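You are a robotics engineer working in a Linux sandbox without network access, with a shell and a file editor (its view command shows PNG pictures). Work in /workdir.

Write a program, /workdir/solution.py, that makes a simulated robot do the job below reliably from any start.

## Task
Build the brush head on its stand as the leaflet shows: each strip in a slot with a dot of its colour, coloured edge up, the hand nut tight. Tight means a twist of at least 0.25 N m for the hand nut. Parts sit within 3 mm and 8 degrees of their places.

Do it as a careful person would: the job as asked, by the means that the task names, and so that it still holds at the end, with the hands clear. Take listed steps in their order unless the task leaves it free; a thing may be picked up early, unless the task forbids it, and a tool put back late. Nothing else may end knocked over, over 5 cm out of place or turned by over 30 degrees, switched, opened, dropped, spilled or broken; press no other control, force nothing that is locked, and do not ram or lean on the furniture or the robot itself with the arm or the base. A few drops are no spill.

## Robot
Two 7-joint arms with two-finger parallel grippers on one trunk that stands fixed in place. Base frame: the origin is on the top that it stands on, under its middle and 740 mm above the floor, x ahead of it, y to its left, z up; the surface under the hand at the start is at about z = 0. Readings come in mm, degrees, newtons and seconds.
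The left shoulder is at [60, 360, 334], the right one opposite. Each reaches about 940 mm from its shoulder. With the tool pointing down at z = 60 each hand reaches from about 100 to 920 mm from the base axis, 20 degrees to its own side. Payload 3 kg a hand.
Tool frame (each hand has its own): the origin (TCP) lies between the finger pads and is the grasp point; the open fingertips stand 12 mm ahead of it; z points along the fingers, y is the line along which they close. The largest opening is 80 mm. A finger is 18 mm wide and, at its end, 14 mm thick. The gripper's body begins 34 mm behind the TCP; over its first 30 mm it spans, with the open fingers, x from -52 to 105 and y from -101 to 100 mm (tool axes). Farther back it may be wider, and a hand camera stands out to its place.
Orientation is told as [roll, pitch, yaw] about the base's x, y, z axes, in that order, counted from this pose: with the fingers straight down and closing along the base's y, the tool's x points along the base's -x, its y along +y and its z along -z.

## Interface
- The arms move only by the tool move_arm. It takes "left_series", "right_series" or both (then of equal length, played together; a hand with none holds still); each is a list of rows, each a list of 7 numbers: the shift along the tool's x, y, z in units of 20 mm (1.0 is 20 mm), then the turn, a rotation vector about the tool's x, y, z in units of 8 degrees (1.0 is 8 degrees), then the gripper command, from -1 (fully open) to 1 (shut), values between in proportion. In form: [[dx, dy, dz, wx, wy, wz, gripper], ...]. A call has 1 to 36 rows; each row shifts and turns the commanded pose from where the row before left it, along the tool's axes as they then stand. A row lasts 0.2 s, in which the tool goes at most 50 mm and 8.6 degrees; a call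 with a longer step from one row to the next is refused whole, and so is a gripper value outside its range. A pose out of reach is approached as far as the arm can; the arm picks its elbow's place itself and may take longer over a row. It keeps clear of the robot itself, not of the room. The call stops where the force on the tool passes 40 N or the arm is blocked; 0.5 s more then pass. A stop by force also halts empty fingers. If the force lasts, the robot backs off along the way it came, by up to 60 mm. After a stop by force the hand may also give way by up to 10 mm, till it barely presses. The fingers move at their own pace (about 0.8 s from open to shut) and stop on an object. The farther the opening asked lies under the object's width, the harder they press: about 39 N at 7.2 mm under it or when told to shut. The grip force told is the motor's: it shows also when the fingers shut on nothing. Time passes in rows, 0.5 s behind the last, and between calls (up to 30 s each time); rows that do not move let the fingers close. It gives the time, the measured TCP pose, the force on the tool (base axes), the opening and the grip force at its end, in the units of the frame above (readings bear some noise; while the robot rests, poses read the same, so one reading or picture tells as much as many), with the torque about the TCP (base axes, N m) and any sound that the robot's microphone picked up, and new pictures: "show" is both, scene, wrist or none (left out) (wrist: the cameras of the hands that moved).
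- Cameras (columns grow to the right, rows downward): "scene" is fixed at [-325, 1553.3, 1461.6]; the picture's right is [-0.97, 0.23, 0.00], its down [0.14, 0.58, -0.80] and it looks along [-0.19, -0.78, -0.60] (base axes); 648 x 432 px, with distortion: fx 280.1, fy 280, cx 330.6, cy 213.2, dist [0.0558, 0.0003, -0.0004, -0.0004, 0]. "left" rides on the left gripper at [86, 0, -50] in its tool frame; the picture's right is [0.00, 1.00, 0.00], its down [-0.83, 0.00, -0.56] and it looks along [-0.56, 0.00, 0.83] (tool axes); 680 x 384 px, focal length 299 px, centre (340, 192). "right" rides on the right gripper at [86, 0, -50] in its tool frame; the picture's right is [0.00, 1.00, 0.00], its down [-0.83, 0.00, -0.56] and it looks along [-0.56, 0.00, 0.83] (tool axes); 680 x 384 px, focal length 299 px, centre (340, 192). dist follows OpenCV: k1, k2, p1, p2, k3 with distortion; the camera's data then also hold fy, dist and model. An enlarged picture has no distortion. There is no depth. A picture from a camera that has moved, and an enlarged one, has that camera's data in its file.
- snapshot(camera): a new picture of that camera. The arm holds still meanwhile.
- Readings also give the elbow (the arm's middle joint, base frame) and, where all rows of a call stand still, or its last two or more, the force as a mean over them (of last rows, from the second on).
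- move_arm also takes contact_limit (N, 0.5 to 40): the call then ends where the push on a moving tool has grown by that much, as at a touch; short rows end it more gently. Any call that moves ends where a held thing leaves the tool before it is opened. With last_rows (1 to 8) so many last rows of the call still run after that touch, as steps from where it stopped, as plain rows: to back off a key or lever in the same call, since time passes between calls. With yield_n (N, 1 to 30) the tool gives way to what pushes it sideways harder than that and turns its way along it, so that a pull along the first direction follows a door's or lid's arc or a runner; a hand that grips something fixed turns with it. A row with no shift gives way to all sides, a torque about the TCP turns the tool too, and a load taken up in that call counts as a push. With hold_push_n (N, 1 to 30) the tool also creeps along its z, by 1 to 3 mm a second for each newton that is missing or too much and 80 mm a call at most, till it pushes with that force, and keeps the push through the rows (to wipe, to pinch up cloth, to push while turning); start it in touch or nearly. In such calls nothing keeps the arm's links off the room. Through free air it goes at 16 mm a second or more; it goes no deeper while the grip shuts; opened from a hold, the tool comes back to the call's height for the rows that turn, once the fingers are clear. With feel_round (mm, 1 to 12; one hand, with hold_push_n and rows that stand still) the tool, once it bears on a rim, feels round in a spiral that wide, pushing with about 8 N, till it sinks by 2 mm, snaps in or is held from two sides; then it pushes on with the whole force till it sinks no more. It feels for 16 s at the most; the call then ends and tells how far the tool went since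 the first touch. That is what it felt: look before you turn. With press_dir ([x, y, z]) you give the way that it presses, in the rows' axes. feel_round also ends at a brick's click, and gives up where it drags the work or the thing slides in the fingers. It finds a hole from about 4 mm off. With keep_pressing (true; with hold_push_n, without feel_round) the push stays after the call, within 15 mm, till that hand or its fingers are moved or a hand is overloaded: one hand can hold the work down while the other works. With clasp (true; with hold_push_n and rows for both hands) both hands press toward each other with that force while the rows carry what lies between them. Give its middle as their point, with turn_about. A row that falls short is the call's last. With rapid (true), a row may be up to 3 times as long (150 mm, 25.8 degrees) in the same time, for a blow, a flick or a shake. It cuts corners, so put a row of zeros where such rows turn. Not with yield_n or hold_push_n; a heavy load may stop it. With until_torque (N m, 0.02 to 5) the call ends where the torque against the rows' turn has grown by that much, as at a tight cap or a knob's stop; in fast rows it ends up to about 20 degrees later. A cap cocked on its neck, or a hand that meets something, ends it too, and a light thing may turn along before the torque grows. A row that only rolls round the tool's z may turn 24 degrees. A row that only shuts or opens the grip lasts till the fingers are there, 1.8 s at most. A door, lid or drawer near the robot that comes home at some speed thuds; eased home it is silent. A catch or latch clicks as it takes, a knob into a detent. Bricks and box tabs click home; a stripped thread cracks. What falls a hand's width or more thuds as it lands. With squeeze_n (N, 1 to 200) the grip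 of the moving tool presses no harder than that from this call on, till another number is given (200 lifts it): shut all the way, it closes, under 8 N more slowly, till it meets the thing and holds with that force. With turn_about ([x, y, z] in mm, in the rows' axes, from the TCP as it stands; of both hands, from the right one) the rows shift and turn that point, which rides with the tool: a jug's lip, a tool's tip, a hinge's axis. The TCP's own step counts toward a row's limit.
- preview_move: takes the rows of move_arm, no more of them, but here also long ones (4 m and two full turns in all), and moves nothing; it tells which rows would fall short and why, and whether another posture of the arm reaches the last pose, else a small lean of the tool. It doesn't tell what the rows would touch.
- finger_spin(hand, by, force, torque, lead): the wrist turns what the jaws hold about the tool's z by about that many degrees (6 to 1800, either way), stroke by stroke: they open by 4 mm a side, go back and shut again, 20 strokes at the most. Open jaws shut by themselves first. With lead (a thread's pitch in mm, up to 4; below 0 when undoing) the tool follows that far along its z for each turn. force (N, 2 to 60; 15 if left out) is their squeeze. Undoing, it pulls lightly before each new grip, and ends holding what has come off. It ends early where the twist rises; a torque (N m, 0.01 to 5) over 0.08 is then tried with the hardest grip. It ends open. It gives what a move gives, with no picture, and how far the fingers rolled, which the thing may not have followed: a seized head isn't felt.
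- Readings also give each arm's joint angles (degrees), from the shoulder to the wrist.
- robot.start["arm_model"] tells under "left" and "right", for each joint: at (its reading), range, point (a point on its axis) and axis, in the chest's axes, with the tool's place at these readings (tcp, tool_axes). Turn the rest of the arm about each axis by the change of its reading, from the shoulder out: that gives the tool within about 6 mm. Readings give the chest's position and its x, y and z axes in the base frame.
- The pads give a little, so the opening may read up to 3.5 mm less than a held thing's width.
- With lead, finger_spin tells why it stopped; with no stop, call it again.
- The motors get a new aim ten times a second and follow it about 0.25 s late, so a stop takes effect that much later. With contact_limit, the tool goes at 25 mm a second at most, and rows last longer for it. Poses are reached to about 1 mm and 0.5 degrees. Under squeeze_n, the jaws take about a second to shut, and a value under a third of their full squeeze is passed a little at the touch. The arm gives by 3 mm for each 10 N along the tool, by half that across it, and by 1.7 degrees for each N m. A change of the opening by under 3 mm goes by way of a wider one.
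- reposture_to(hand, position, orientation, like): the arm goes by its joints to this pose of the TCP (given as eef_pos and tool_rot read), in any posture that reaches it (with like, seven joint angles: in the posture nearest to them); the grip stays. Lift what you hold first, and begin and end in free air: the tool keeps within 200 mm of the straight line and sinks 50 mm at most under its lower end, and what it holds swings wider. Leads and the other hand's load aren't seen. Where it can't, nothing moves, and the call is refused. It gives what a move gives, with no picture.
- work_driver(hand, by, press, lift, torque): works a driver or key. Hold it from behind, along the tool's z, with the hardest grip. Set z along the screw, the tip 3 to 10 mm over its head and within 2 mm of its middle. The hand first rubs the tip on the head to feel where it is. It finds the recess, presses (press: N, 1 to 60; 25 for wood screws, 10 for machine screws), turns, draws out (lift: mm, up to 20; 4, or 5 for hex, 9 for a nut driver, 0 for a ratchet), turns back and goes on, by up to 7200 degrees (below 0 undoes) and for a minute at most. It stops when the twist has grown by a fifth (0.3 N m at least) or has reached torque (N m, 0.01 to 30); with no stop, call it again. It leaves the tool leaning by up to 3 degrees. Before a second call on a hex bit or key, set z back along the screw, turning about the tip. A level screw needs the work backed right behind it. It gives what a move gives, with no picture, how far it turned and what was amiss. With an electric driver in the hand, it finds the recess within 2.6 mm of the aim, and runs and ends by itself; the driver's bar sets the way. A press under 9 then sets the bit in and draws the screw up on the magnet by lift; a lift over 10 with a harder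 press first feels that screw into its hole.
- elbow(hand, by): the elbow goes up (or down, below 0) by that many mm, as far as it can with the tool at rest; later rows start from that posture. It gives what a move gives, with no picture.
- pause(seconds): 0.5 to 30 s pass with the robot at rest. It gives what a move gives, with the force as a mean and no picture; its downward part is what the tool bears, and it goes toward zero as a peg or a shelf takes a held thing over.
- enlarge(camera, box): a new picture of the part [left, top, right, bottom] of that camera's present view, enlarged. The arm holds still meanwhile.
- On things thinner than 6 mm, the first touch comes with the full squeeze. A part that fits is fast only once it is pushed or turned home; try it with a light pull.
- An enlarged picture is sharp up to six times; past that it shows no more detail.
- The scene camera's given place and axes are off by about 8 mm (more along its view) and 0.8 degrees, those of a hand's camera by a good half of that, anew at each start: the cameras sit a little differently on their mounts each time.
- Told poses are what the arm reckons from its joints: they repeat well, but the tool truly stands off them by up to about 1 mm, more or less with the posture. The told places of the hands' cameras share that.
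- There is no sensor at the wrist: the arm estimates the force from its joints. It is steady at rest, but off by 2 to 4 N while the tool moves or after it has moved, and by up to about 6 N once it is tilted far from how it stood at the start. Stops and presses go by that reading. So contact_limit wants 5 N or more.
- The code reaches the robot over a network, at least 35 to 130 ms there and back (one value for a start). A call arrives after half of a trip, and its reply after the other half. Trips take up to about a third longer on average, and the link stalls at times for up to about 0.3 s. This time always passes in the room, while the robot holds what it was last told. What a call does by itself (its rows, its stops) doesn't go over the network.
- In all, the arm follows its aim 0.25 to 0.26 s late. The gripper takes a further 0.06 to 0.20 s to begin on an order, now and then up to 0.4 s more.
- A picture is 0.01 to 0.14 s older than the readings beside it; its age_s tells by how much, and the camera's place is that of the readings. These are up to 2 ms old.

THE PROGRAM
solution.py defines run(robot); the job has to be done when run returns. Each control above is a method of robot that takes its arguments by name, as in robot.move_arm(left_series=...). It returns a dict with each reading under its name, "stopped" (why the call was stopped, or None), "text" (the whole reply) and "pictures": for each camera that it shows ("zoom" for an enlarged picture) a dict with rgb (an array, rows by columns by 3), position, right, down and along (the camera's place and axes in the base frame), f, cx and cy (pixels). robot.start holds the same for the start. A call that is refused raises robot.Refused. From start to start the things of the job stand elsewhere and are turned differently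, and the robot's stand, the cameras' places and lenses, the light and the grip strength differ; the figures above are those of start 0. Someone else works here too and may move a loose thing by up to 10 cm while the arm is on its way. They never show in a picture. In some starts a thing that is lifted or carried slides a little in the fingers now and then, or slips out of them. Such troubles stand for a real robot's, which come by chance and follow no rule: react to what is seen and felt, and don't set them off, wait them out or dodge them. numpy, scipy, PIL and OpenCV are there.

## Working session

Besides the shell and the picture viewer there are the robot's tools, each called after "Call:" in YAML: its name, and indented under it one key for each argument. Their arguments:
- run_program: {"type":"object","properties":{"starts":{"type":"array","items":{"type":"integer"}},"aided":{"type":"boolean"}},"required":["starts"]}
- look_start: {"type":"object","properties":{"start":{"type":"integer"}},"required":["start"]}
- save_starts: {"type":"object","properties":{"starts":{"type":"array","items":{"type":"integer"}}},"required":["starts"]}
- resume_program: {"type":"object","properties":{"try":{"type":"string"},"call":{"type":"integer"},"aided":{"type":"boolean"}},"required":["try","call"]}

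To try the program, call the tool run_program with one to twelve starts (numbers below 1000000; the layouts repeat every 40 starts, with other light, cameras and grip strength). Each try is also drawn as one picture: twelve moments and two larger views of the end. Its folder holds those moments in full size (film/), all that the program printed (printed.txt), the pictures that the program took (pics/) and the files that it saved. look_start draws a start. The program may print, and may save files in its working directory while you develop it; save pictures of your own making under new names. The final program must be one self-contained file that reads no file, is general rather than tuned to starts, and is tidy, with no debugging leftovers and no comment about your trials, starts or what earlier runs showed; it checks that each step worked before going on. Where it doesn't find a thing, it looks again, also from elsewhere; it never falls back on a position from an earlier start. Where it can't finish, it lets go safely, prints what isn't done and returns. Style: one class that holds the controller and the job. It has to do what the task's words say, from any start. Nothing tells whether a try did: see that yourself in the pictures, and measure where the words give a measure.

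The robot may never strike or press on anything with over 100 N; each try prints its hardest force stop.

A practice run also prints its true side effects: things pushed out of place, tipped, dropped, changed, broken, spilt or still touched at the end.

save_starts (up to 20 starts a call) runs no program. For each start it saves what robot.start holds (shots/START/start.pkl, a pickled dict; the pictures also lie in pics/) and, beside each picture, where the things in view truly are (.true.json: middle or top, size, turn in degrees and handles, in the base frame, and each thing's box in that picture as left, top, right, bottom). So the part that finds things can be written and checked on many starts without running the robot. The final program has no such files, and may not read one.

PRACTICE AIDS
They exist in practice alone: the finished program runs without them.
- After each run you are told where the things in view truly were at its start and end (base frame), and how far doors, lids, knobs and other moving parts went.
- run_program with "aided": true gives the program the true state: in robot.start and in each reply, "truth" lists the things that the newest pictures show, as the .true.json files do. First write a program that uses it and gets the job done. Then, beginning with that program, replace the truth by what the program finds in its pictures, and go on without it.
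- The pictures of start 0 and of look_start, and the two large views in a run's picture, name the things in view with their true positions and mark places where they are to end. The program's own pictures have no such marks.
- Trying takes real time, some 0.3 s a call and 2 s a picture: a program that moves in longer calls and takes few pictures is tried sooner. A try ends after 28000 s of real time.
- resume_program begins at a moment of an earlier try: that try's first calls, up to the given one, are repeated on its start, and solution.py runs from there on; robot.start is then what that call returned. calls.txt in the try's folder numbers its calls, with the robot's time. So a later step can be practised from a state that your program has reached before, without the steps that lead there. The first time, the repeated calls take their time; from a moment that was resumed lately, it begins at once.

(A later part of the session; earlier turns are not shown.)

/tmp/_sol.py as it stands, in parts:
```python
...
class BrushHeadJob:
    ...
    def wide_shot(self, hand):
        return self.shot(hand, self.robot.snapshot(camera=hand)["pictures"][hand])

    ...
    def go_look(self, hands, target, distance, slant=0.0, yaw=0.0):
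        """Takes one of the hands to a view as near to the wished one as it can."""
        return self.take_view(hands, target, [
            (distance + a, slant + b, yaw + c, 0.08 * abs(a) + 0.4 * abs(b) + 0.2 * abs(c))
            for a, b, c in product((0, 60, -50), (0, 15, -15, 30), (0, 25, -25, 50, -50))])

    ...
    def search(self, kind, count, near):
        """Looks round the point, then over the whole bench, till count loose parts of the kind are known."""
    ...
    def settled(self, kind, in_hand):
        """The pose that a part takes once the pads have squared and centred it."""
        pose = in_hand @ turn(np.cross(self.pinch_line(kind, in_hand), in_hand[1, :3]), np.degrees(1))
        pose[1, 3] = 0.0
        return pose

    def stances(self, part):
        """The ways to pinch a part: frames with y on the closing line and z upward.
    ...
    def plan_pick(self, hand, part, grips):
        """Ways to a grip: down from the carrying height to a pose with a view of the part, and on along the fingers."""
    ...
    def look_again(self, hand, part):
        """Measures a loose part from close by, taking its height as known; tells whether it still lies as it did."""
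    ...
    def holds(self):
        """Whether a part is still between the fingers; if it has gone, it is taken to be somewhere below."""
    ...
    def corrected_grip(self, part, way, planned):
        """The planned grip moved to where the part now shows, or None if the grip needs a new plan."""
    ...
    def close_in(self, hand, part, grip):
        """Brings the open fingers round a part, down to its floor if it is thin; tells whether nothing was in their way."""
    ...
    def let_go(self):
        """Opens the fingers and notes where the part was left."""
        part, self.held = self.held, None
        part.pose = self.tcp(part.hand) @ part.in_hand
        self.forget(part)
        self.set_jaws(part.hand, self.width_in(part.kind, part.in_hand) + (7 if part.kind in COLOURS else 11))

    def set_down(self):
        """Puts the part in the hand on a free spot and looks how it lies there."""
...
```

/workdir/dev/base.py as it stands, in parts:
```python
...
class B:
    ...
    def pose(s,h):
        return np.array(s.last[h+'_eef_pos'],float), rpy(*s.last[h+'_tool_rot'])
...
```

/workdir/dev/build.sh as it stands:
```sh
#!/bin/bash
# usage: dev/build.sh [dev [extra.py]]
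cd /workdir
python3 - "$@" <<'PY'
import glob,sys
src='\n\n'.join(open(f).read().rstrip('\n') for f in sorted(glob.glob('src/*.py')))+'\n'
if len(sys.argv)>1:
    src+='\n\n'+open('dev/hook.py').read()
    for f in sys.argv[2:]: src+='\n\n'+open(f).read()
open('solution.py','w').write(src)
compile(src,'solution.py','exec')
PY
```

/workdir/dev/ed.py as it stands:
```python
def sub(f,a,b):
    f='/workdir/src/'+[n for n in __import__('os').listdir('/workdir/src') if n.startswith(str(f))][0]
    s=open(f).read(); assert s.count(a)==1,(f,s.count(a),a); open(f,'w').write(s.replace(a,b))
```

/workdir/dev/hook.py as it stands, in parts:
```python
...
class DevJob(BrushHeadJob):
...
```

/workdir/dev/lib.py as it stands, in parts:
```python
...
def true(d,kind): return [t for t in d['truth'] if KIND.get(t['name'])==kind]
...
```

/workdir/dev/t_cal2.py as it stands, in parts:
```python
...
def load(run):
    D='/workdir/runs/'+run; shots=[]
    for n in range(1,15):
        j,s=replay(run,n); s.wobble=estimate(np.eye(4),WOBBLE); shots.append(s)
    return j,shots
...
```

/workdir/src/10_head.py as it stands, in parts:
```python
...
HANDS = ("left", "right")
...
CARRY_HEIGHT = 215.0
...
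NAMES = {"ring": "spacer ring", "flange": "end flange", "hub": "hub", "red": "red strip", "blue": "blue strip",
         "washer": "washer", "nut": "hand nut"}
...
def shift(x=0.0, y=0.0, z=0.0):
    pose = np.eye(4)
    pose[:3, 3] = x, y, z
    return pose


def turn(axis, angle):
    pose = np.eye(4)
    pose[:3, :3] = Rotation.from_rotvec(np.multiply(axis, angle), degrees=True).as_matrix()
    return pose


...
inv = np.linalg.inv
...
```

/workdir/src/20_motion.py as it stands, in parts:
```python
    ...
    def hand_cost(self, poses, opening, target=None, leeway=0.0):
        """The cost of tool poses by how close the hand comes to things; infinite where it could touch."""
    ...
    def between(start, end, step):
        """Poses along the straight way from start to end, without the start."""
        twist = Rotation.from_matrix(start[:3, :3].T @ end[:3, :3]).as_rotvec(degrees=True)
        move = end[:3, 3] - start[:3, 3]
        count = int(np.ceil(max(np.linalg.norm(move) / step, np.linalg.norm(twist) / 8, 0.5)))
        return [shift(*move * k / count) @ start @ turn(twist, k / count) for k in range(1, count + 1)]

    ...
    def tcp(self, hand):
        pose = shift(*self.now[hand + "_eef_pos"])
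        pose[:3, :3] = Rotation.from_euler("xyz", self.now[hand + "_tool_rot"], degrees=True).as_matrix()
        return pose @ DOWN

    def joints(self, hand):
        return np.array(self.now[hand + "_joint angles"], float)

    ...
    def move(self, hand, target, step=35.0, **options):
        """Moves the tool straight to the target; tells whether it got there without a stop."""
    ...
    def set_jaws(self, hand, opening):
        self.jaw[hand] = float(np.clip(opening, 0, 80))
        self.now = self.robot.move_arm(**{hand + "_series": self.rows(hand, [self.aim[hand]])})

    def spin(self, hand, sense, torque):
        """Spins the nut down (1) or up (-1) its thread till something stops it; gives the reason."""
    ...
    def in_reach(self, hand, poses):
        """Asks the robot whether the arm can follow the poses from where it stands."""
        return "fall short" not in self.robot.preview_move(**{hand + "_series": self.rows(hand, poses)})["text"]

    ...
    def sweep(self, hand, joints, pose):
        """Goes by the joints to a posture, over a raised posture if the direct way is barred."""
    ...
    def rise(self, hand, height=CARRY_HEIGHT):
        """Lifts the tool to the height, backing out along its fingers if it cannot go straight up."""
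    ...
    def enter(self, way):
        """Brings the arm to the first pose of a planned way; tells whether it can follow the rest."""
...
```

```bash
cd /workdir/dev && cat > /tmp/e2.py <<'E'
from ed import sub
sub(20,'''        start, here = self.joints(hand), self.aim[hand]
        if self.sweep(hand, joints, pose):''','''        start, berth = self.joints(hand), self.berth[hand]
        if self.sweep(hand, joints, pose):''')
sub(20,'''        for refuge in (self.berth[hand], shift(min(450 - here[0, 3], 0), 0, 70) @ here):
            course = self.between(self.aim[hand], refuge, 20)
            if len(course) > 1 and np.isfinite(self.hand_cost(np.array(course[1:]), 80, self.held)).all() and self.in_reach(hand, [refuge]):
                if self.move(hand, refuge) and self.sweep(hand, joints, pose):
                    return True
        return False
''','''        for refuge in (berth, self.drawn_back(berth, berth[2, 3] + 70)):
            course = np.array(self.between(self.aim[hand], refuge, 20)[1:])
            if (len(course) and np.isfinite(self.hand_cost(course, 80)).all() and self.in_reach(hand, [refuge])
                    and self.move(hand, refuge) and self.sweep(hand, joints, pose)):
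                return True
        return False

    @staticmethod
    def drawn_back(pose, height):
        """The pose moved well off the wall, and up to the height."""
        return shift(min(470 - pose[0, 3], 0), 0, max(height - pose[2, 3], 0)) @ pose
''')
sub(70,'''            self.rise(hand, 350)
''','''            self.move(hand, self.drawn_back(self.aim[hand], 350))
''')
sub(20,'''        """Spins the nut down (1) or up (-1) its thread till something stops it; gives the reason."""
''','''        """Spins the nut down (1) or up (-1) its thread till something stops it; gives the twist that it reached."""
''')
sub(20,'''            if self.now["stopped"]:
                break
        return self.now["stopped"] or ""
''','''            if self.now["stopped"]:
                break
        reason = self.now["stopped"] or ""
        told = re.search(r"at about (\\d+\\.\\d+) N m", reason)
        return torque if "rose to the torque" in reason else float(told[1]) if told else 0.0
''')
sub(10,'''from itertools import product
''','''import re
from itertools import product
''')
sub(10,'''THREAD_PITCH, TIGHT = 1.5, 0.5
''','''THREAD_PITCH = 1.5
# The twist that is asked of the wrist for the nut, and the least that counts as tight, in N m:
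FIRM, TIGHT = 0.5, 0.33
''')
sub(60,"self.spin(hand, -1, 2 * TIGHT)","self.spin(hand, -1, 2 * FIRM)")
sub(70,'''(self.held is not None and "rose to the torque" in self.spin(hand, 1, TIGHT))''','''(self.held is not None and self.spin(hand, 1, FIRM) > TIGHT)''')
sub(70,'''        if self.holds():
            self.set_down()
        for hand in HANDS:
''','''        if self.holds():
            self.put_down_here()
        for hand in HANDS:
''')
sub(70,'''    def withdraw(self):
        """Puts down what is still held and takes both hands out of the way."""
''','''    def put_down_here(self):
        """The last resort for a part that cannot be taken anywhere: lowers it till it touches and lets go."""
        hand = self.held.hand
        above = self.aim[hand]
        self.move(hand, shift(z=-above[2, 3]) @ above, 5, contact_limit=7)
        if self.holds():
            self.let_go()
        self.move(hand, above, 15)

    def withdraw(self):
        """Lets go of what is still held and takes both hands out of the way."""
''')
E
PYTHONPATH=. python3 /tmp/e2.py; python3 - <<'E'
import pickle,numpy as np
for n in range(40):
    s=pickle.load(open('/workdir/shots/%d/start.pkl'%n,'rb'))
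    print(n,np.round(s['left_eef_pos']),np.round(s['right_eef_pos']),end=' | ' if n%2==0 else '\n')
E
```

```text
0 [512. 434. 292.] [556. -63. 319.] | 1 [554. 379. 257.] [ 514. -161.  306.]
2 [567. 360. 274.] [ 658. -138.  324.] | 3 [370. 442. 265.] [551.  70. 288.]
4 [521. 424. 317.] [ 562. -100.  287.] | 5 [492. 331. 286.] [ 658. -137.  331.]
6 [428. 418. 362.] [ 683. -150.  357.] | 7 [447. 469. 366.] [543.  -1. 357.]
8 [562. 342. 261.] [ 615. -114.  279.] | 9 [485. 465. 344.] [538.  20. 350.]
10 [534. 263. 313.] [ 618. -210.  274.] | 11 [428. 448. 334.] [517.  38. 309.]
12 [586. 340. 348.] [ 638. -154.  280.] | 13 [417. 519. 366.] [580.  44. 282.]
14 [494. 454. 293.] [ 564. -113.  344.] | 15 [523. 367. 331.] [ 544. -116.  355.]
16 [582. 236. 287.] [ 618. -282.  361.] | 17 [536. 318. 319.] [ 547. -118.  278.]
18 [474. 299. 309.] [ 580. -169.  278.] | 19 [416. 334. 357.] [ 677. -102.  280.]
20 [451. 267. 356.] [531. -42. 332.] | 21 [505. 335. 284.] [554. -92. 366.]
22 [478. 401. 342.] [576. -99. 362.] | 23 [ 68. 779. 328.] [523.  98. 296.]
24 [605. 314. 338.] [ 577. -243.  325.] | 25 [466. 380. 312.] [ 659. -176.  331.]
26 [388. 443. 277.] [596.   9. 293.] | 27 [376. 440. 259.] [656. -42. 349.]
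28 [498. 449. 321.] [637. -41. 314.] | 29 [464. 421. 364.] [593. -21. 343.]
30 [613. 276. 289.] [ 512. -166.  334.] | 31 [425. 364. 347.] [557. -55. 329.]
32 [405. 509. 366.] [556.  60. 357.] | 33 [521. 424. 295.] [538. -18. 306.]
34 [583. 336. 334.] [ 537. -223.  300.] | 35 [523. 397. 352.] [534. -69. 331.]
36 [481. 440. 291.] [584.   1. 336.] | 37 [582. 365. 335.] [ 610. -187.  332.]
38 [458. 389. 319.] [ 674. -131.  312.] | 39 [ 69. 780. 324.] [559.  43. 325.]
```

```bash
cd /workdir/dev && cat > /tmp/e3.py <<'E'
from ed import sub
sub(70,'''        if self.holds():
            self.put_down_here()
''','''        if self.holds():
            self.set_down()
''')
sub(70,'''    def put_down_here(self):
        """The last resort for a part that cannot be taken anywhere: lowers it till it touches and lets go."""
        hand = self.held.hand
        above = self.aim[hand]
        self.move(hand, shift(z=-above[2, 3]) @ above, 5, contact_limit=7)
        if self.holds():
            self.let_go()
        self.move(hand, above, 15)

    def withdraw(self):
        """Lets go of what is still held and takes both hands out of the way."""
''','''    def withdraw(self):
        """Puts down what is still held and takes both hands out of the way."""
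''')
sub(60,'''        if self.holds():
            raise RuntimeError(f"found no place to put the {NAMES[part.kind]} down")
''','''        if self.holds():
            self.put_back()

    def put_back(self):
        """The last resort for a part that finds no free spot: lowers it where it came from, till it touches."""
        hand, origin = self.held.hand, self.held.origin
        above = shift(z=CARRY_HEIGHT - origin[2, 3]) @ origin
        if not (self.in_reach(hand, [above, origin]) and self.move(hand, above, 25)):
            above = self.aim[hand]
        self.move(hand, shift(z=-above[2, 3]) @ above, 5, contact_limit=7)
        if self.holds():
            self.let_go()
        self.move(hand, above, 15)
''')
sub(60,'''        part.hand, part.in_hand = hand, self.settled(part.kind, inv(self.tcp(hand)) @ part.pose)
''','''        part.hand, part.origin = hand, self.tcp(hand)
        part.in_hand = self.settled(part.kind, inv(part.origin) @ part.pose)
''')
E
PYTHONPATH=. python3 /tmp/e3.py; cd ..; cat > dev/x_nut.py <<'E'
_run0 = DevJob.run
def _run(s):
    _run0(s)
    nut = s.built[-1]
    if nut.kind != 'nut': return
    def yaw():
        hand = s.go_look(s.builders, nut.pose[:3, 3], 200, 0, 0); s.wide_shot(hand)
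        return [t for t in s.last_truth if t['name'] == 'hand nut']
    print('before', yaw())
    s.built.pop(); s.loose.append(nut)
    s.look_again(s.go_look(s.builders, nut.pose[:3, 3], 150, 0, 0), nut)
    grips = s.grips(nut, s.stances(nut), [0]); ways = [w for h in s.builders for w in s.plan_pick(h, nut, grips)]
    way = sorted(ways, key=lambda w: w.cost)[0]; hand = way.hand
    s.set_jaws(hand, way.opening); s.enter(way); s.move(hand, way.path[1]); s.look_again(hand, nut)
    grip = s.corrected_grip(nut, way, nut.pose); grip = nut.pose @ inv(way.in_hand)
    s.close_in(hand, nut, grip); s.set_jaws(hand, 0)
    for k in range(14):
        s.move(hand, s.aim[hand] @ turn(Z, -1.5))
        r = s.robot.snapshot(camera=hand)
        print(k, s.now[hand + '_ft_torque'], s.now[hand + '_tool_rot'], [(t['centre'], t.get('turn'), t.get('yaw')) for t in s.last_truth if t['name'] in ('hand nut', 'dressing stand')])
    s.set_jaws(hand, 60); s.move(hand, shift(z=100) @ s.aim[hand])
DevJob.run = _run
E
dev/build.sh dev dev/x_nut.py; python3 -c "
import json,glob
print(open(glob.glob('/workdir/shots/0/pics/*left*.true.json')[0]).read()[:900])"
```

```text
{"time_s": 0.0, "things": [{"name": "slotted hub", "centre": [428.0, 354.0, 37.0], "size": [58.0, 58.0, 50.0], "yaw": 92.0, "tilt": 0, "foot_top_z": [12.0, 62.0], "box": [204, 0, 285, 38]}, {"name": "end flange", "centre": [203.0, 379.0, 13.0], "size": [56.0, 53.0, 8.0], "yaw": 176.0, "tilt": 20, "foot_top_z": [0.0, 27.0]}, {"name": "spacer ring", "centre": [438.0, -2.0, 20.0], "size": [32.0, 30.0, 16.0], "yaw": -108.0, "tilt": 0, "foot_top_z": [12.0, 28.0]}, {"name": "red brush strip", "centre": [318.0, 255.0, 37.0], "size": [58.0, 9.0, 49.0], "yaw": -90.0, "tilt": 0, "foot_top_z": [12.0, 61.0]}, {"name": "blue brush strip",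 "centre": [318.0, -65.0, 37.0], "size": [58.0, 9.0, 49.0], "yaw": -90.0, "tilt": 0, "foot_top_z": [12.0, 61.0]}, {"name": "red brush strip", "centre": [362.0, 255.0, 37.0], "size": [58.0, 9.0, 49.0], "yaw": -90.0, "tilt": 0, "foot_top_z": [12.0, 61.0]}, {"name": "bl
```

Call:
run_program:
  starts: [11,24,30,36,37,29,19,33,46,51,63,79]
  aided: true

```text
start 11: the program ran to its end; ended at 1101 s after 728 calls; force stops 0; side effects: none; picture: runs/024_start11/film.png
truly, at the start (base frame, mm): slotted hub middle [368.0, 473.0, 37.0], turned -56.0 degrees; end flange middle [263.0, 427.0, 16.0], turned 152.0 degrees; spacer ring middle [189.0, -11.0, 8.0], turned 111.0 degrees; end flange middle [224.0, 176.0, 16.0], turned -23.0 degrees; red brush strip middle [318.0, 355.0, 37.0], turned -90.0 degrees; blue brush strip middle [318.0, 35.0, 37.0], turned -90.0 degrees; red brush strip middle [362.0, 355.0, 37.0], turned -90.0 degrees; blue brush strip middle [362.0, 35.0, 37.0], turned -90.0 degrees; red brush strip middle [406.0, 355.0, 37.0], turned -90.0 degrees; blue brush strip middle [406.0, 35.0, 37.0], turned -90.0 degrees; red brush strip middle [450.0, 355.0, 37.0], turned -90.0 degrees; blue brush strip middle [450.0, 35.0, 37.0], turned -90.0 degrees; thick washer middle [250.0, 240.0, 22.0], turned -90.0 degrees; hand nut middle [371.0, -35.0, 20.0], turned -100.0 degrees; leaflet middle [603.0, 236.0, 133.0], turned -87.0 degrees; cup hinge middle [470.0, -145.0, 31.0], turned -90.0 degrees
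truly, at the end (base frame, mm): slotted hub middle [365.0, 195.0, 91.0], turned -177.0 degrees; spacer ring middle [365.0, 195.0, 131.0], turned 2.0 degrees; end flange middle [365.0, 195.0, 120.0], turned 134.0 degrees; red brush strip middle [319.0, 192.0, 90.0], turned -177.0 degrees; blue brush strip middle [335.0, 160.0, 90.0], turned -132.0 degrees; red brush strip middle [362.0, 241.0, 90.0], turned 93.0 degrees; blue brush strip middle [331.0, 226.0, 90.0], turned 138.0 degrees; red brush strip middle [368.0, 149.0, 90.0], turned -87.0 degrees; blue brush strip middle [399.0, 164.0, 90.0], turned -42.0 degrees; red brush strip middle [411.0, 198.0, 90.0], turned 3.0 degrees; blue brush strip middle [396.0, 229.0, 90.0], turned 48.0 degrees; thick washer middle [365.0, 195.0, 141.0], turned 125.0 degrees; hand nut middle [365.0, 195.0, 151.0], turned -124.0 degrees; dressing stand middle [365.0, 195.0, 85.0], turned -90.0 degrees; brush head kit board middle [340.0, 195.0, 12.0], turned -90.0 degrees; leaflet middle [603.0, 236.0, 133.0], turned -87.0 degrees
The brush head is built and its nut is tight.
before [{'name': 'hand nut', 'centre': [365.0, 195.0, 151.0], 'size': [40.0, 38.0, 16.0], 'yaw': -145.0, 'tilt': 0, 'foot_top_z': [143.0, 159.0]}]
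0 [-0.01, -0.08, -0.11] [0.1, -0.3, -31.5] [([365.0, 195.0, 151.0], None, -144.0), ([365.0, 195.0, 85.0], None, -90.0)]
1 [0.02, -0.18, -0.12] [0.0, -0.3, -30.2] [([365.0, 195.0, 151.0], None, -142.0), ([365.0, 195.0, 85.0], None, -90.0)]
2 [-0.11, -0.14, -0.24] [0.0, -0.3, -28.5] [([365.0, 195.0, 151.0], None, -141.0), ([365.0, 195.0, 85.0], None, -90.0)]
3 [0.03, -0.11, -0.19] [0.0, -0.3, -27.1] [([365.0, 195.0, 151.0], None, -139.0), ([365.0, 195.0, 85.0], None, -90.0)]
4 [-0.04, -0.09, -0.2] [0.0, -0.3, -25.7] [([365.0, 195.0, 151.0], None, -138.0), ([365.0, 195.0, 85.0], None, -90.0)]
5 [-0.02, -0.1, -0.16] [0.0, -0.3, -24.1] [([365.0, 195.0, 151.0], None, -136.0), ([365.0, 195.0, 85.0], None, -90.0)]
6 [-0.01, -0.09, -0.13] [0.0, -0.3, -22.3] [([365.0, 195.0, 151.0], None, -134.0), ([365.0, 195.0, 85.0], None, -90.0)]
7 [0.07, -0.06, -0.08] [0.0, -0.3, -20.9] [([365.0, 195.0, 151.0], None, -133.0), ([365.0, 195.0, 85.0], None, -90.0)]
8 [0.02, -0.08, -0.05] [0.0, -0.3, -19.5] [([365.0, 195.0, 151.0], None, -132.0), ([365.0, 195.0, 85.0], None, -90.0)]
9 [0.01, -0.14, -0.05] [0.0, -0.3, -18.0] [([365.0, 195.0, 151.0], None, -130.0), ([365.0, 195.0, 85.0], None, -90.0)]
10 [0.05, 0.0, 0.04] [0.0, -0.3, -16.5] [([365.0, 195.0, 151.0], None, -129.0), ([365.0, 195.0, 85.0], None, -90.0)]
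11 [-0.03, -0.05, -0.03] [0.0, -0.3, -14.9] [([365.0, 195.0, 151.0], None, -127.0), ([365.0, 195.0, 85.0], None, -90.0)]
12 [0.03, -0.05, -0.03] [0.0, -0.3, -13.5] [([365.0, 195.0, 151.0], None, -126.0), ([365.0, 195.0, 85.0], None, -90.0)]
13 [-0.01, 0.03, 0.03] [0.0, -0.3, -11.9] [([365.0, 195.0, 151.0], None, -124.0), ([365.0, 195.0, 85.0], None, -90.0)]
t=1101 calls=728 shots=135 cpu=87

start 24: the program ran to its end; ended at 1448 s after 706 calls; force stops 0; side effects: none; picture: runs/024_start24/film.png
truly, at the start (base frame, mm): slotted hub middle [131.0, 154.0, 25.0], turned 127.0 degrees; spacer ring middle [364.0, 281.0, 20.0], turned 91.0 degrees; end flange middle [250.0, 339.0, 15.0], turned -156.0 degrees; spacer ring middle [101.0, -139.0, 8.0], turned -56.0 degrees; end flange middle [88.0, 66.0, 4.0], turned 171.0 degrees; red brush strip middle [268.0, 205.0, 37.0], turned -90.0 degrees; blue brush strip middle [268.0, -115.0, 37.0], turned -90.0 degrees; red brush strip middle [312.0, 205.0, 37.0], turned -90.0 degrees; blue brush strip middle [312.0, -115.0, 37.0], turned -90.0 degrees; red brush strip middle [356.0, 205.0, 37.0], turned -90.0 degrees; blue brush strip middle [356.0, -115.0, 37.0], turned -90.0 degrees; red brush strip middle [400.0, 205.0, 37.0], turned -90.0 degrees; blue brush strip middle [400.0, -115.0, 37.0], turned -90.0 degrees; thick washer middle [200.0, 90.0, 22.0], turned -90.0 degrees; hand nut middle [133.0, -67.0, 8.0], turned -70.0 degrees; cup hinge middle [420.0, -295.0, 31.0], turned -90.0 degrees
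truly, at the end (base frame, mm): slotted hub middle [315.0, 45.0, 91.0], turned -178.0 degrees; spacer ring middle [315.0, 45.0, 132.0], turned -24.0 degrees; end flange middle [314.0, 45.0, 120.0], turned -86.0 degrees; end flange middle [314.0, 45.0, 62.0], turned -136.0 degrees; red brush strip middle [268.0, 44.0, 90.0], turned -178.0 degrees; blue brush strip middle [283.0, 12.0, 90.0], turned -133.0 degrees; red brush strip middle [313.0, 91.0, 90.0], turned 92.0 degrees; blue brush strip middle [281.0, 77.0, 90.0], turned 137.0 degrees; red brush strip middle [316.0, -1.0, 90.0], turned -88.0 degrees; blue brush strip middle [348.0, 14.0, 90.0], turned -43.0 degrees; red brush strip middle [361.0, 46.0, 90.0], turned 2.0 degrees; blue brush strip middle [346.0, 79.0, 90.0], turned 47.0 degrees; thick washer middle [315.0, 45.0, 141.0], turned 160.0 degrees; hand nut middle [315.0, 45.0, 151.0], turned -119.0 degrees; dressing stand middle [315.0, 45.0, 85.0], turned -91.0 degrees; brush head kit board middle [290.0, 45.0, 12.0], turned -90.0 degrees
The brush head is built and its nut is tight.
before [{'name': 'hand nut', 'centre': [315.0, 45.0, 151.0], 'size': [40.0, 38.0, 16.0], 'yaw': -140.0, 'tilt': 0, 'foot_top_z': [143.0, 159.0]}]
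0 [-0.02, -0.14, -0.18] [0.1, 0.1, 18.3] [([315.0, 45.0, 151.0], None, -139.0), ([315.0, 45.0, 85.0], None, -91.0)]
1 [-0.06, -0.18, -0.1] [0.1, 0.1, 19.8] [([315.0, 45.0, 151.0], None, -138.0), ([315.0, 45.0, 85.0], None, -91.0)]
2 [-0.01, -0.07, -0.11] [0.1, 0.1, 21.3] [([315.0, 45.0, 151.0], None, -136.0), ([315.0, 45.0, 85.0], None, -91.0)]
3 [-0.08, -0.16, -0.11] [0.1, 0.1, 22.8] [([315.0, 45.0, 151.0], None, -134.0), ([315.0, 45.0, 85.0], None, -91.0)]
4 [-0.09, -0.03, -0.07] [0.1, 0.1, 24.3] [([315.0, 45.0, 151.0], None, -133.0), ([315.0, 45.0, 85.0], None, -91.0)]
5 [-0.13, 0.09, -0.11] [0.1, 0.1, 25.8] [([315.0, 45.0, 151.0], None, -131.0), ([315.0, 45.0, 85.0], None, -91.0)]
6 [-0.12, -0.02, -0.04] [0.1, 0.2, 27.3] [([315.0, 45.0, 151.0], None, -130.0), ([315.0, 45.0, 85.0], None, -91.0)]
7 [0.01, 0.09, -0.02] [0.1, 0.2, 28.7] [([315.0, 45.0, 151.0], None, -129.0), ([315.0, 45.0, 85.0], None, -91.0)]
8 [0.12, 0.05, -0.11] [0.1, 0.2, 30.4] [([315.0, 45.0, 151.0], None, -127.0), ([315.0, 45.0, 85.0], None, -91.0)]
9 [0.29, -0.03, 0.02] [0.1, 0.2, 31.8] [([315.0, 45.0, 151.0], None, -125.0), ([315.0, 45.0, 85.0], None, -91.0)]
10 [0.13, -0.03, 0.04] [0.1, 0.2, 33.5] [([315.0, 45.0, 151.0], None, -124.0), ([315.0, 45.0, 85.0], None, -91.0)]
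11 [0.17, -0.03, 0.06] [0.1, 0.2, 35.0] [([315.0, 45.0, 151.0], None, -122.0), ([315.0, 45.0, 85.0], None, -91.0)]
12 [-0.01, -0.05, 0.05] [0.1, 0.2, 36.4] [([315.0, 45.0, 151.0], None, -121.0), ([315.0, 45.0, 85.0], None, -91.0)]
13 [0.0, -0.1, 0.06] [0.1, 0.2, 37.9] [([315.0, 45.0, 151.0], None, -119.0), ([315.0, 45.0, 85.0], None, -91.0)]
t=1448 calls=706 shots=124 cpu=62

start 30: the program ran to its end; ended at 995 s after 655 calls; force stops 0; side effects: none; picture: runs/024_start30/film.png
truly, at the start (base frame, mm): slotted hub middle [255.0, 328.0, 37.0], turned 97.0 degrees; spacer ring middle [326.0, 282.0, 20.0], turned 74.0 degrees; end flange middle [394.0, 376.0, 4.0], turned -114.0 degrees; spacer ring middle [395.0, -211.0, 20.0], turned 144.0 degrees; end flange middle [326.0, -199.0, 16.0], turned -78.0 degrees; red brush strip middle [318.0, 205.0, 37.0], turned -90.0 degrees; blue brush strip middle [318.0, -115.0, 37.0], turned -90.0 degrees; red brush strip middle [362.0, 205.0, 37.0], turned -90.0 degrees; blue brush strip middle [362.0, -115.0, 37.0], turned -90.0 degrees; red brush strip middle [406.0, 205.0, 37.0], turned -90.0 degrees; blue brush strip middle [406.0, -115.0, 37.0], turned -90.0 degrees; red brush strip middle [450.0, 205.0, 37.0], turned -90.0 degrees; blue brush strip middle [450.0, -115.0, 37.0], turned -90.0 degrees; thick washer middle [250.0, 90.0, 22.0], turned -90.0 degrees; hand nut middle [328.0, -54.0, 20.0], turned -174.0 degrees; leaflet middle [611.0, 43.0, 133.0], turned -92.0 degrees
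truly, at the end (base frame, mm): slotted hub middle [365.0, 45.0, 91.0], turned 93.0 degrees; end flange middle [365.0, 44.0, 120.0], turned 74.0 degrees; spacer ring middle [365.0, 44.0, 132.0], turned -94.0 degrees; red brush strip middle [319.0, 42.0, 90.0], turned -177.0 degrees; blue brush strip middle [330.0, 75.0, 90.0], turned 138.0 degrees; red brush strip middle [368.0, -1.0, 90.0], turned -87.0 degrees; blue brush strip middle [334.0, 11.0, 90.0], turned -132.0 degrees; red brush strip middle [362.0, 91.0, 90.0], turned 93.0 degrees; blue brush strip middle [400.0, 14.0, 90.0], turned -42.0 degrees; red brush strip middle [411.0, 47.0, 90.0], turned 3.0 degrees; blue brush strip middle [396.0, 80.0, 90.0], turned 48.0 degrees; thick washer middle [365.0, 45.0, 141.0], turned 147.0 degrees; hand nut middle [365.0, 45.0, 151.0], turned -103.0 degrees; dressing stand middle [365.0, 45.0, 85.0], turned -90.0 degrees; brush head kit board middle [340.0, 45.0, 12.0], turned -90.0 degrees; leaflet middle [611.0, 43.0, 133.0], turned -92.0 degrees
The brush head is built and its nut is tight.
before [{'name': 'hand nut', 'centre': [365.0, 45.0, 151.0], 'size': [40.0, 38.0, 16.0], 'yaw': -123.0, 'tilt': 0, 'foot_top_z': [143.0, 159.0]}]
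0 [-0.21, 0.19, -0.24] [0.3, 0.1, -145.0] [([365.0, 45.0, 151.0], None, -122.0), ([365.0, 45.0, 85.0], None, -90.0)]
1 [-0.16, 0.16, -0.15] [0.3, 0.2, -143.4] [([365.0, 45.0, 151.0], None, -121.0), ([365.0, 45.0, 85.0], None, -90.0)]
2 [-0.38, 0.14, -0.19] [0.2, 0.1, -141.8] [([365.0, 45.0, 151.0], None, -119.0), ([365.0, 45.0, 85.0], None, -90.0)]
3 [-0.21, 0.13, -0.05] [0.3, 0.1, -140.3] [([365.0, 45.0, 151.0], None, -118.0), ([365.0, 45.0, 85.0], None, -90.0)]
4 [-0.17, 0.22, -0.09] [0.3, 0.1, -139.0] [([365.0, 45.0, 151.0], None, -117.0), ([365.0, 45.0, 85.0], None, -90.0)]
5 [-0.28, 0.34, -0.09] [0.3, 0.1, -137.4] [([365.0, 45.0, 151.0], None, -115.0), ([365.0, 45.0, 85.0], None, -90.0)]
6 [-0.25, 0.47, -0.07] [0.3, 0.1, -135.8] [([365.0, 45.0, 151.0], None, -113.0), ([365.0, 45.0, 85.0], None, -90.0)]
7 [-0.22, 0.47, -0.02] [0.3, 0.1, -134.4] [([365.0, 45.0, 151.0], None, -112.0), ([365.0, 45.0, 85.0], None, -90.0)]
8 [-0.04, 0.43, -0.05] [0.3, 0.1, -133.0] [([365.0, 45.0, 151.0], None, -111.0), ([365.0, 45.0, 85.0], None, -90.0)]
9 [-0.05, 0.38, -0.05] [0.3, 0.1, -131.4] [([365.0, 45.0, 151.0], None, -109.0), ([365.0, 45.0, 85.0], None, -90.0)]
10 [-0.08, 0.34, -0.08] [0.3, 0.1, -129.8] [([365.0, 45.0, 151.0], None, -107.0), ([365.0, 45.0, 85.0], None, -90.0)]
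11 [-0.01, 0.19, -0.11] [0.3, 0.1, -128.3] [([365.0, 45.0, 151.0], None, -106.0), ([365.0, 45.0, 85.0], None, -90.0)]
12 [0.06, 0.27, -0.21] [0.3, 0.1, -126.9] [([365.0, 45.0, 151.0], None, -105.0), ([365.0, 45.0, 85.0], None, -90.0)]
13 [-0.06, 0.31, -0.1] [0.3, 0.1, -125.3] [([365.0, 45.0, 151.0], None, -103.0), ([365.0, 45.0, 85.0], None, -90.0)]
t=995 calls=655 shots=118 cpu=58

start 36: the program ran to its end; ended at 897 s after 628 calls; force stops 0; side effects: none; picture: runs/024_start36/film.png
truly, at the start (base frame, mm): slotted hub middle [401.0, 434.0, 25.0], turned 133.0 degrees; end flange middle [400.0, 345.0, 16.0], turned -6.0 degrees; end flange middle [201.0, 4.0, 13.0], turned -22.0 degrees; blue brush strip middle [318.0, -65.0, 37.0], turned -90.0 degrees; blue brush strip middle [362.0, -65.0, 37.0], turned -90.0 degrees; red brush strip middle [406.0, 255.0, 37.0], turned -90.0 degrees; red brush strip middle [450.0, 255.0, 37.0], turned -90.0 degrees; hand nut middle [257.0, -182.0, 20.0], turned 73.0 degrees; leaflet middle [605.0, 87.0, 133.0], turned -90.0 degrees; dressing stand middle [365.0, 95.0, 85.0], turned -90.0 degrees; brush head kit board middle [340.0, 95.0, 12.0], turned -90.0 degrees
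truly, at the end (base frame, mm): slotted hub middle [365.0, 95.0, 91.0], turned 1.0 degrees; spacer ring middle [365.0, 96.0, 131.0], turned -108.0 degrees; end flange middle [365.0, 96.0, 62.0], turned -7.0 degrees; end flange middle [365.0, 95.0, 120.0], turned -134.0 degrees; red brush strip middle [319.0, 94.0, 90.0], turned -179.0 degrees; blue brush strip middle [333.0, 62.0, 90.0], turned -134.0 degrees; red brush strip middle [364.0, 141.0, 90.0], turned 91.0 degrees; blue brush strip middle [331.0, 127.0, 90.0], turned 136.0 degrees; red brush strip middle [366.0, 49.0, 90.0], turned -89.0 degrees; blue brush strip middle [398.0, 63.0, 90.0], turned -44.0 degrees; red brush strip middle [411.0, 96.0, 90.0], turned 1.0 degrees; blue brush strip middle [397.0, 128.0, 90.0], turned 46.0 degrees; thick washer middle [365.0, 95.0, 141.0], turned 95.0 degrees; hand nut middle [365.0, 95.0, 151.0], turned -24.0 degrees; dressing stand middle [365.0, 95.0, 85.0], turned -90.0 degrees; brush head kit board middle [340.0, 95.0, 12.0], turned -90.0 degrees
The brush head is built and its nut is tight.
before [{'name': 'hand nut', 'centre': [365.0, 95.0, 151.0], 'size': [40.0, 38.0, 16.0], 'yaw': -32.0, 'tilt': 0, 'foot_top_z': [143.0, 159.0]}]
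0 [0.04, -0.21, -0.26] [0.1, 0.0, 171.3] [([365.0, 95.0, 151.0], None, -31.0), ([365.0, 95.0, 85.0], None, -90.0)]
1 [-0.03, -0.1, -0.18] [0.2, 0.0, 172.7] [([365.0, 95.0, 151.0], None, -31.0), ([365.0, 95.0, 85.0], None, -90.0)]
2 [0.0, 0.13, -0.19] [0.2, -0.1, 174.4] [([365.0, 95.0, 151.0], None, -30.0), ([365.0, 95.0, 85.0], None, -90.0)]
3 [0.0, 0.06, -0.29] [0.2, -0.1, 175.7] [([365.0, 95.0, 151.0], None, -29.0), ([365.0, 95.0, 85.0], None, -90.0)]
4 [0.06, -0.07, 0.06] [0.2, -0.1, 177.4] [([365.0, 95.0, 151.0], None, -29.0), ([365.0, 95.0, 85.0], None, -90.0)]
5 [0.04, 0.04, 0.03] [0.2, -0.1, 178.9] [([365.0, 95.0, 151.0], None, -28.0), ([365.0, 95.0, 85.0], None, -90.0)]
6 [0.02, -0.12, -0.13] [0.0, -0.1, -179.6] [([365.0, 95.0, 151.0], None, -28.0), ([365.0, 95.0, 85.0], None, -90.0)]
7 [0.05, -0.06, -0.15] [0.0, -0.1, -178.0] [([365.0, 95.0, 151.0], None, -27.0), ([365.0, 95.0, 85.0], None, -90.0)]
8 [0.02, -0.12, -0.09] [0.0, 0.0, -176.5] [([365.0, 95.0, 151.0], None, -27.0), ([365.0, 95.0, 85.0], None, -90.0)]
9 [-0.07, -0.13, -0.18] [0.0, 0.0, -174.8] [([365.0, 95.0, 151.0], None, -27.0), ([365.0, 95.0, 85.0], None, -90.0)]
10 [0.07, -0.13, -0.1] [0.0, 0.0, -173.4] [([365.0, 95.0, 151.0], None, -27.0), ([365.0, 95.0, 85.0], None, -90.0)]
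11 [-0.06, -0.02, -0.02] [0.0, 0.0, -171.7] [([365.0, 95.0, 151.0], None, -27.0), ([365.0, 95.0, 85.0], None, -90.0)]
12 [0.03, 0.0, -0.25] [0.0, 0.0, -170.6] [([365.0, 95.0, 151.0], None, -26.0), ([365.0, 95.0, 85.0], None, -90.0)]
13 [0.15, 0.01, -0.32] [0.0, 0.0, -169.2] [([365.0, 95.0, 151.0], None, -25.0), ([365.0, 95.0, 85.0], None, -90.0)]
t=897 calls=628 shots=113 cpu=50

start 37: the program ran to its end; ended at 1049 s after 689 calls; force stops 0; side effects: none; picture: runs/024_start37/film.png
truly, at the start (base frame, mm): slotted hub middle [313.0, 338.0, 37.0], turned 75.0 degrees; spacer ring middle [203.0, 15.0, 16.0], turned -98.0 degrees; end flange middle [221.0, 320.0, 16.0], turned 61.0 degrees; spacer ring middle [356.0, -179.0, 20.0], turned 157.0 degrees; end flange middle [249.0, -150.0, 16.0], turned -91.0 degrees; red brush strip middle [318.0, 255.0, 37.0], turned -90.0 degrees; blue brush strip middle [318.0, -65.0, 37.0], turned -90.0 degrees; red brush strip middle [362.0, 255.0, 37.0], turned -90.0 degrees; blue brush strip middle [362.0, -65.0, 37.0], turned -90.0 degrees; red brush strip middle [406.0, 255.0, 37.0], turned -90.0 degrees; blue brush strip middle [406.0, -65.0, 37.0], turned -90.0 degrees; red brush strip middle [450.0, 255.0, 37.0], turned -90.0 degrees; blue brush strip middle [450.0, -65.0, 37.0], turned -90.0 degrees; thick washer middle [250.0, 140.0, 22.0], turned -90.0 degrees; hand nut middle [154.0, -64.0, 8.0], turned 172.0 degrees; cup hinge middle [470.0, -245.0, 31.0], turned -90.0 degrees
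truly, at the end (base frame, mm): slotted hub middle [365.0, 95.0, 91.0], turned 90.0 degrees; spacer ring middle [365.0, 95.0, 132.0], turned -71.0 degrees; end flange middle [365.0, 95.0, 120.0], turned 136.0 degrees; end flange middle [364.0, 95.0, 62.0], turned 151.0 degrees; red brush strip middle [319.0, 96.0, 90.0], turned -180.0 degrees; blue brush strip middle [332.0, 63.0, 90.0], turned -135.0 degrees; red brush strip middle [365.0, 142.0, 90.0], turned 90.0 degrees; blue brush strip middle [332.0, 128.0, 90.0], turned 135.0 degrees; red brush strip middle [365.0, 49.0, 90.0], turned -90.0 degrees; blue brush strip middle [398.0, 63.0, 90.0], turned -45.0 degrees; red brush strip middle [412.0, 96.0, 90.0], turned 0.0 degrees; blue brush strip middle [398.0, 128.0, 90.0], turned 45.0 degrees; thick washer middle [365.0, 95.0, 142.0], turned -34.0 degrees; hand nut middle [365.0, 95.0, 152.0], turned 170.0 degrees; dressing stand middle [365.0, 95.0, 85.0], turned -90.0 degrees; brush head kit board middle [340.0, 95.0, 12.0], turned -90.0 degrees
The brush head is built and its nut is tight.
before [{'name': 'hand nut', 'centre': [365.0, 95.0, 152.0], 'size': [40.0, 38.0, 16.0], 'yaw': 163.0, 'tilt': 0, 'foot_top_z': [144.0, 160.0]}]
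0 [0.07, 0.01, -0.12] [-0.2, -0.2, 5.6] [([365.0, 95.0, 152.0], None, 163.0), ([365.0, 95.0, 85.0], None, -90.0)]
1 [-0.04, 0.04, -0.2] [-0.2, -0.2, 7.3] [([365.0, 95.0, 152.0], None, 163.0), ([365.0, 95.0, 85.0], None, -90.0)]
2 [-0.16, 0.0, -0.15] [-0.1, -0.3, 8.7] [([365.0, 95.0, 152.0], None, 163.0), ([365.0, 95.0, 85.0], None, -90.0)]
3 [0.0, -0.03, -0.16] [-0.1, -0.3, 10.3] [([365.0, 95.0, 152.0], None, 163.0), ([365.0, 95.0, 85.0], None, -90.0)]
4 [0.11, -0.04, -0.09] [-0.1, 0.0, 11.8] [([365.0, 95.0, 152.0], None, 163.0), ([365.0, 95.0, 85.0], None, -90.0)]
5 [0.2, -0.18, -0.04] [0.0, 0.0, 13.5] [([365.0, 95.0, 152.0], None, 163.0), ([365.0, 95.0, 85.0], None, -90.0)]
6 [0.15, -0.11, 0.13] [0.0, -0.1, 15.3] [([365.0, 95.0, 152.0], None, 163.0), ([365.0, 95.0, 85.0], None, -90.0)]
7 [0.13, -0.08, 0.09] [0.0, -0.1, 16.7] [([365.0, 95.0, 152.0], None, 163.0), ([365.0, 95.0, 85.0], None, -90.0)]
8 [-0.09, -0.18, -0.2] [0.0, -0.1, 17.9] [([365.0, 95.0, 152.0], None, 164.0), ([365.0, 95.0, 85.0], None, -90.0)]
9 [-0.04, -0.04, -0.29] [0.0, -0.1, 19.0] [([365.0, 95.0, 152.0], None, 164.0), ([365.0, 95.0, 85.0], None, -90.0)]
10 [-0.14, -0.23, -0.16] [0.0, -0.1, 20.6] [([365.0, 95.0, 152.0], None, 166.0), ([365.0, 95.0, 85.0], None, -90.0)]
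11 [-0.04, -0.01, -0.26] [0.0, -0.1, 22.2] [([365.0, 95.0, 152.0], None, 167.0), ([365.0, 95.0, 85.0], None, -90.0)]
12 [0.26, -0.03, -0.1] [-0.1, -0.2, 23.9] [([365.0, 95.0, 152.0], None, 169.0), ([365.0, 95.0, 85.0], None, -90.0)]
13 [0.02, -0.08, -0.22] [0.0, -0.2, 25.1] [([365.0, 95.0, 152.0], None, 170.0), ([365.0, 95.0, 85.0], None, -90.0)]
t=1049 calls=689 shots=124 cpu=82

start 29: the program ran to its end; ended at 1051 s after 705 calls; force stops 0; side effects: none; picture: runs/024_start29/film.png
truly, at the start (base frame, mm): slotted hub middle [365.0, 468.0, 31.0], turned 97.0 degrees; end flange middle [265.0, 477.0, 4.0], turned 83.0 degrees; spacer ring middle [135.0, -115.0, 8.0], turned 93.0 degrees; end flange middle [223.0, -125.0, 16.0], turned -113.0 degrees; red brush strip middle [268.0, 305.0, 37.0], turned -90.0 degrees; blue brush strip middle [268.0, -15.0, 37.0], turned -90.0 degrees; red brush strip middle [312.0, 305.0, 37.0], turned -90.0 degrees; blue brush strip middle [312.0, -15.0, 37.0], turned -90.0 degrees; red brush strip middle [356.0, 305.0, 37.0], turned -90.0 degrees; blue brush strip middle [356.0, -15.0, 37.0], turned -90.0 degrees; red brush strip middle [400.0, 305.0, 37.0], turned -90.0 degrees; blue brush strip middle [400.0, -15.0, 37.0], turned -90.0 degrees; thick washer middle [200.0, 190.0, 22.0], turned -90.0 degrees; hand nut middle [139.0, 45.0, 8.0], turned 66.0 degrees; leaflet middle [554.0, 130.0, 133.0], turned -93.0 degrees; cup hinge middle [420.0, -195.0, 31.0], turned -90.0 degrees
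truly, at the end (base frame, mm): slotted hub middle [316.0, 145.0, 91.0], turned -90.0 degrees; spacer ring middle [315.0, 146.0, 131.0], turned 9.0 degrees; end flange middle [316.0, 145.0, 120.0], turned -151.0 degrees; spacer ring middle [316.0, 145.0, 50.0], turned 90.0 degrees; end flange middle [316.0, 145.0, 62.0], turned -145.0 degrees; red brush strip middle [269.0, 145.0, 90.0], turned -180.0 degrees; blue brush strip middle [283.0, 112.0, 90.0], turned -135.0 degrees; red brush strip middle [315.0, 191.0, 90.0], turned 90.0 degrees; blue brush strip middle [349.0, 113.0, 90.0], turned -45.0 degrees; red brush strip middle [316.0, 99.0, 90.0], turned -90.0 degrees; blue brush strip middle [283.0, 178.0, 90.0], turned 135.0 degrees; red brush strip middle [362.0, 145.0, 90.0], turned 0.0 degrees; blue brush strip middle [348.0, 178.0, 90.0], turned 45.0 degrees; thick washer middle [315.0, 145.0, 141.0], turned -53.0 degrees; hand nut middle [315.0, 145.0, 151.0], turned 58.0 degrees; dressing stand middle [315.0, 145.0, 85.0], turned -90.0 degrees
The brush head is built and its nut is tight.
before [{'name': 'hand nut', 'centre': [315.0, 145.0, 151.0], 'size': [40.0, 38.0, 16.0], 'yaw': 50.0, 'tilt': 0, 'foot_top_z': [143.0, 159.0]}]
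0 [0.28, -0.08, -0.1] [0.3, -2.0, 146.1] [([315.0, 145.0, 151.0], None, 51.0), ([315.0, 145.0, 85.0], None, -90.0)]
1 [0.23, 0.01, -0.16] [0.1, -2.4, 147.5] [([315.0, 145.0, 151.0], None, 51.0), ([315.0, 145.0, 85.0], None, -90.0)]
2 [0.32, -0.02, -0.27] [0.0, -2.2, 149.0] [([315.0, 145.0, 151.0], None, 52.0), ([315.0, 145.0, 85.0], None, -90.0)]
3 [0.21, 0.02, -0.21] [0.0, -2.2, 150.3] [([315.0, 145.0, 151.0], None, 52.0), ([315.0, 145.0, 85.0], None, -90.0)]
4 [0.22, 0.0, -0.22] [0.1, -2.1, 151.9] [([315.0, 145.0, 151.0], None, 53.0), ([315.0, 145.0, 85.0], None, -90.0)]
5 [0.28, 0.05, -0.21] [0.1, -2.1, 153.4] [([315.0, 145.0, 151.0], None, 54.0), ([315.0, 145.0, 85.0], None, -90.0)]
6 [0.14, 0.28, -0.26] [-0.1, -2.4, 155.0] [([315.0, 145.0, 151.0], None, 54.0), ([315.0, 145.0, 85.0], None, -90.0)]
7 [-0.01, 0.24, -0.18] [-0.2, -2.1, 156.4] [([315.0, 145.0, 151.0], None, 54.0), ([315.0, 145.0, 85.0], None, -90.0)]
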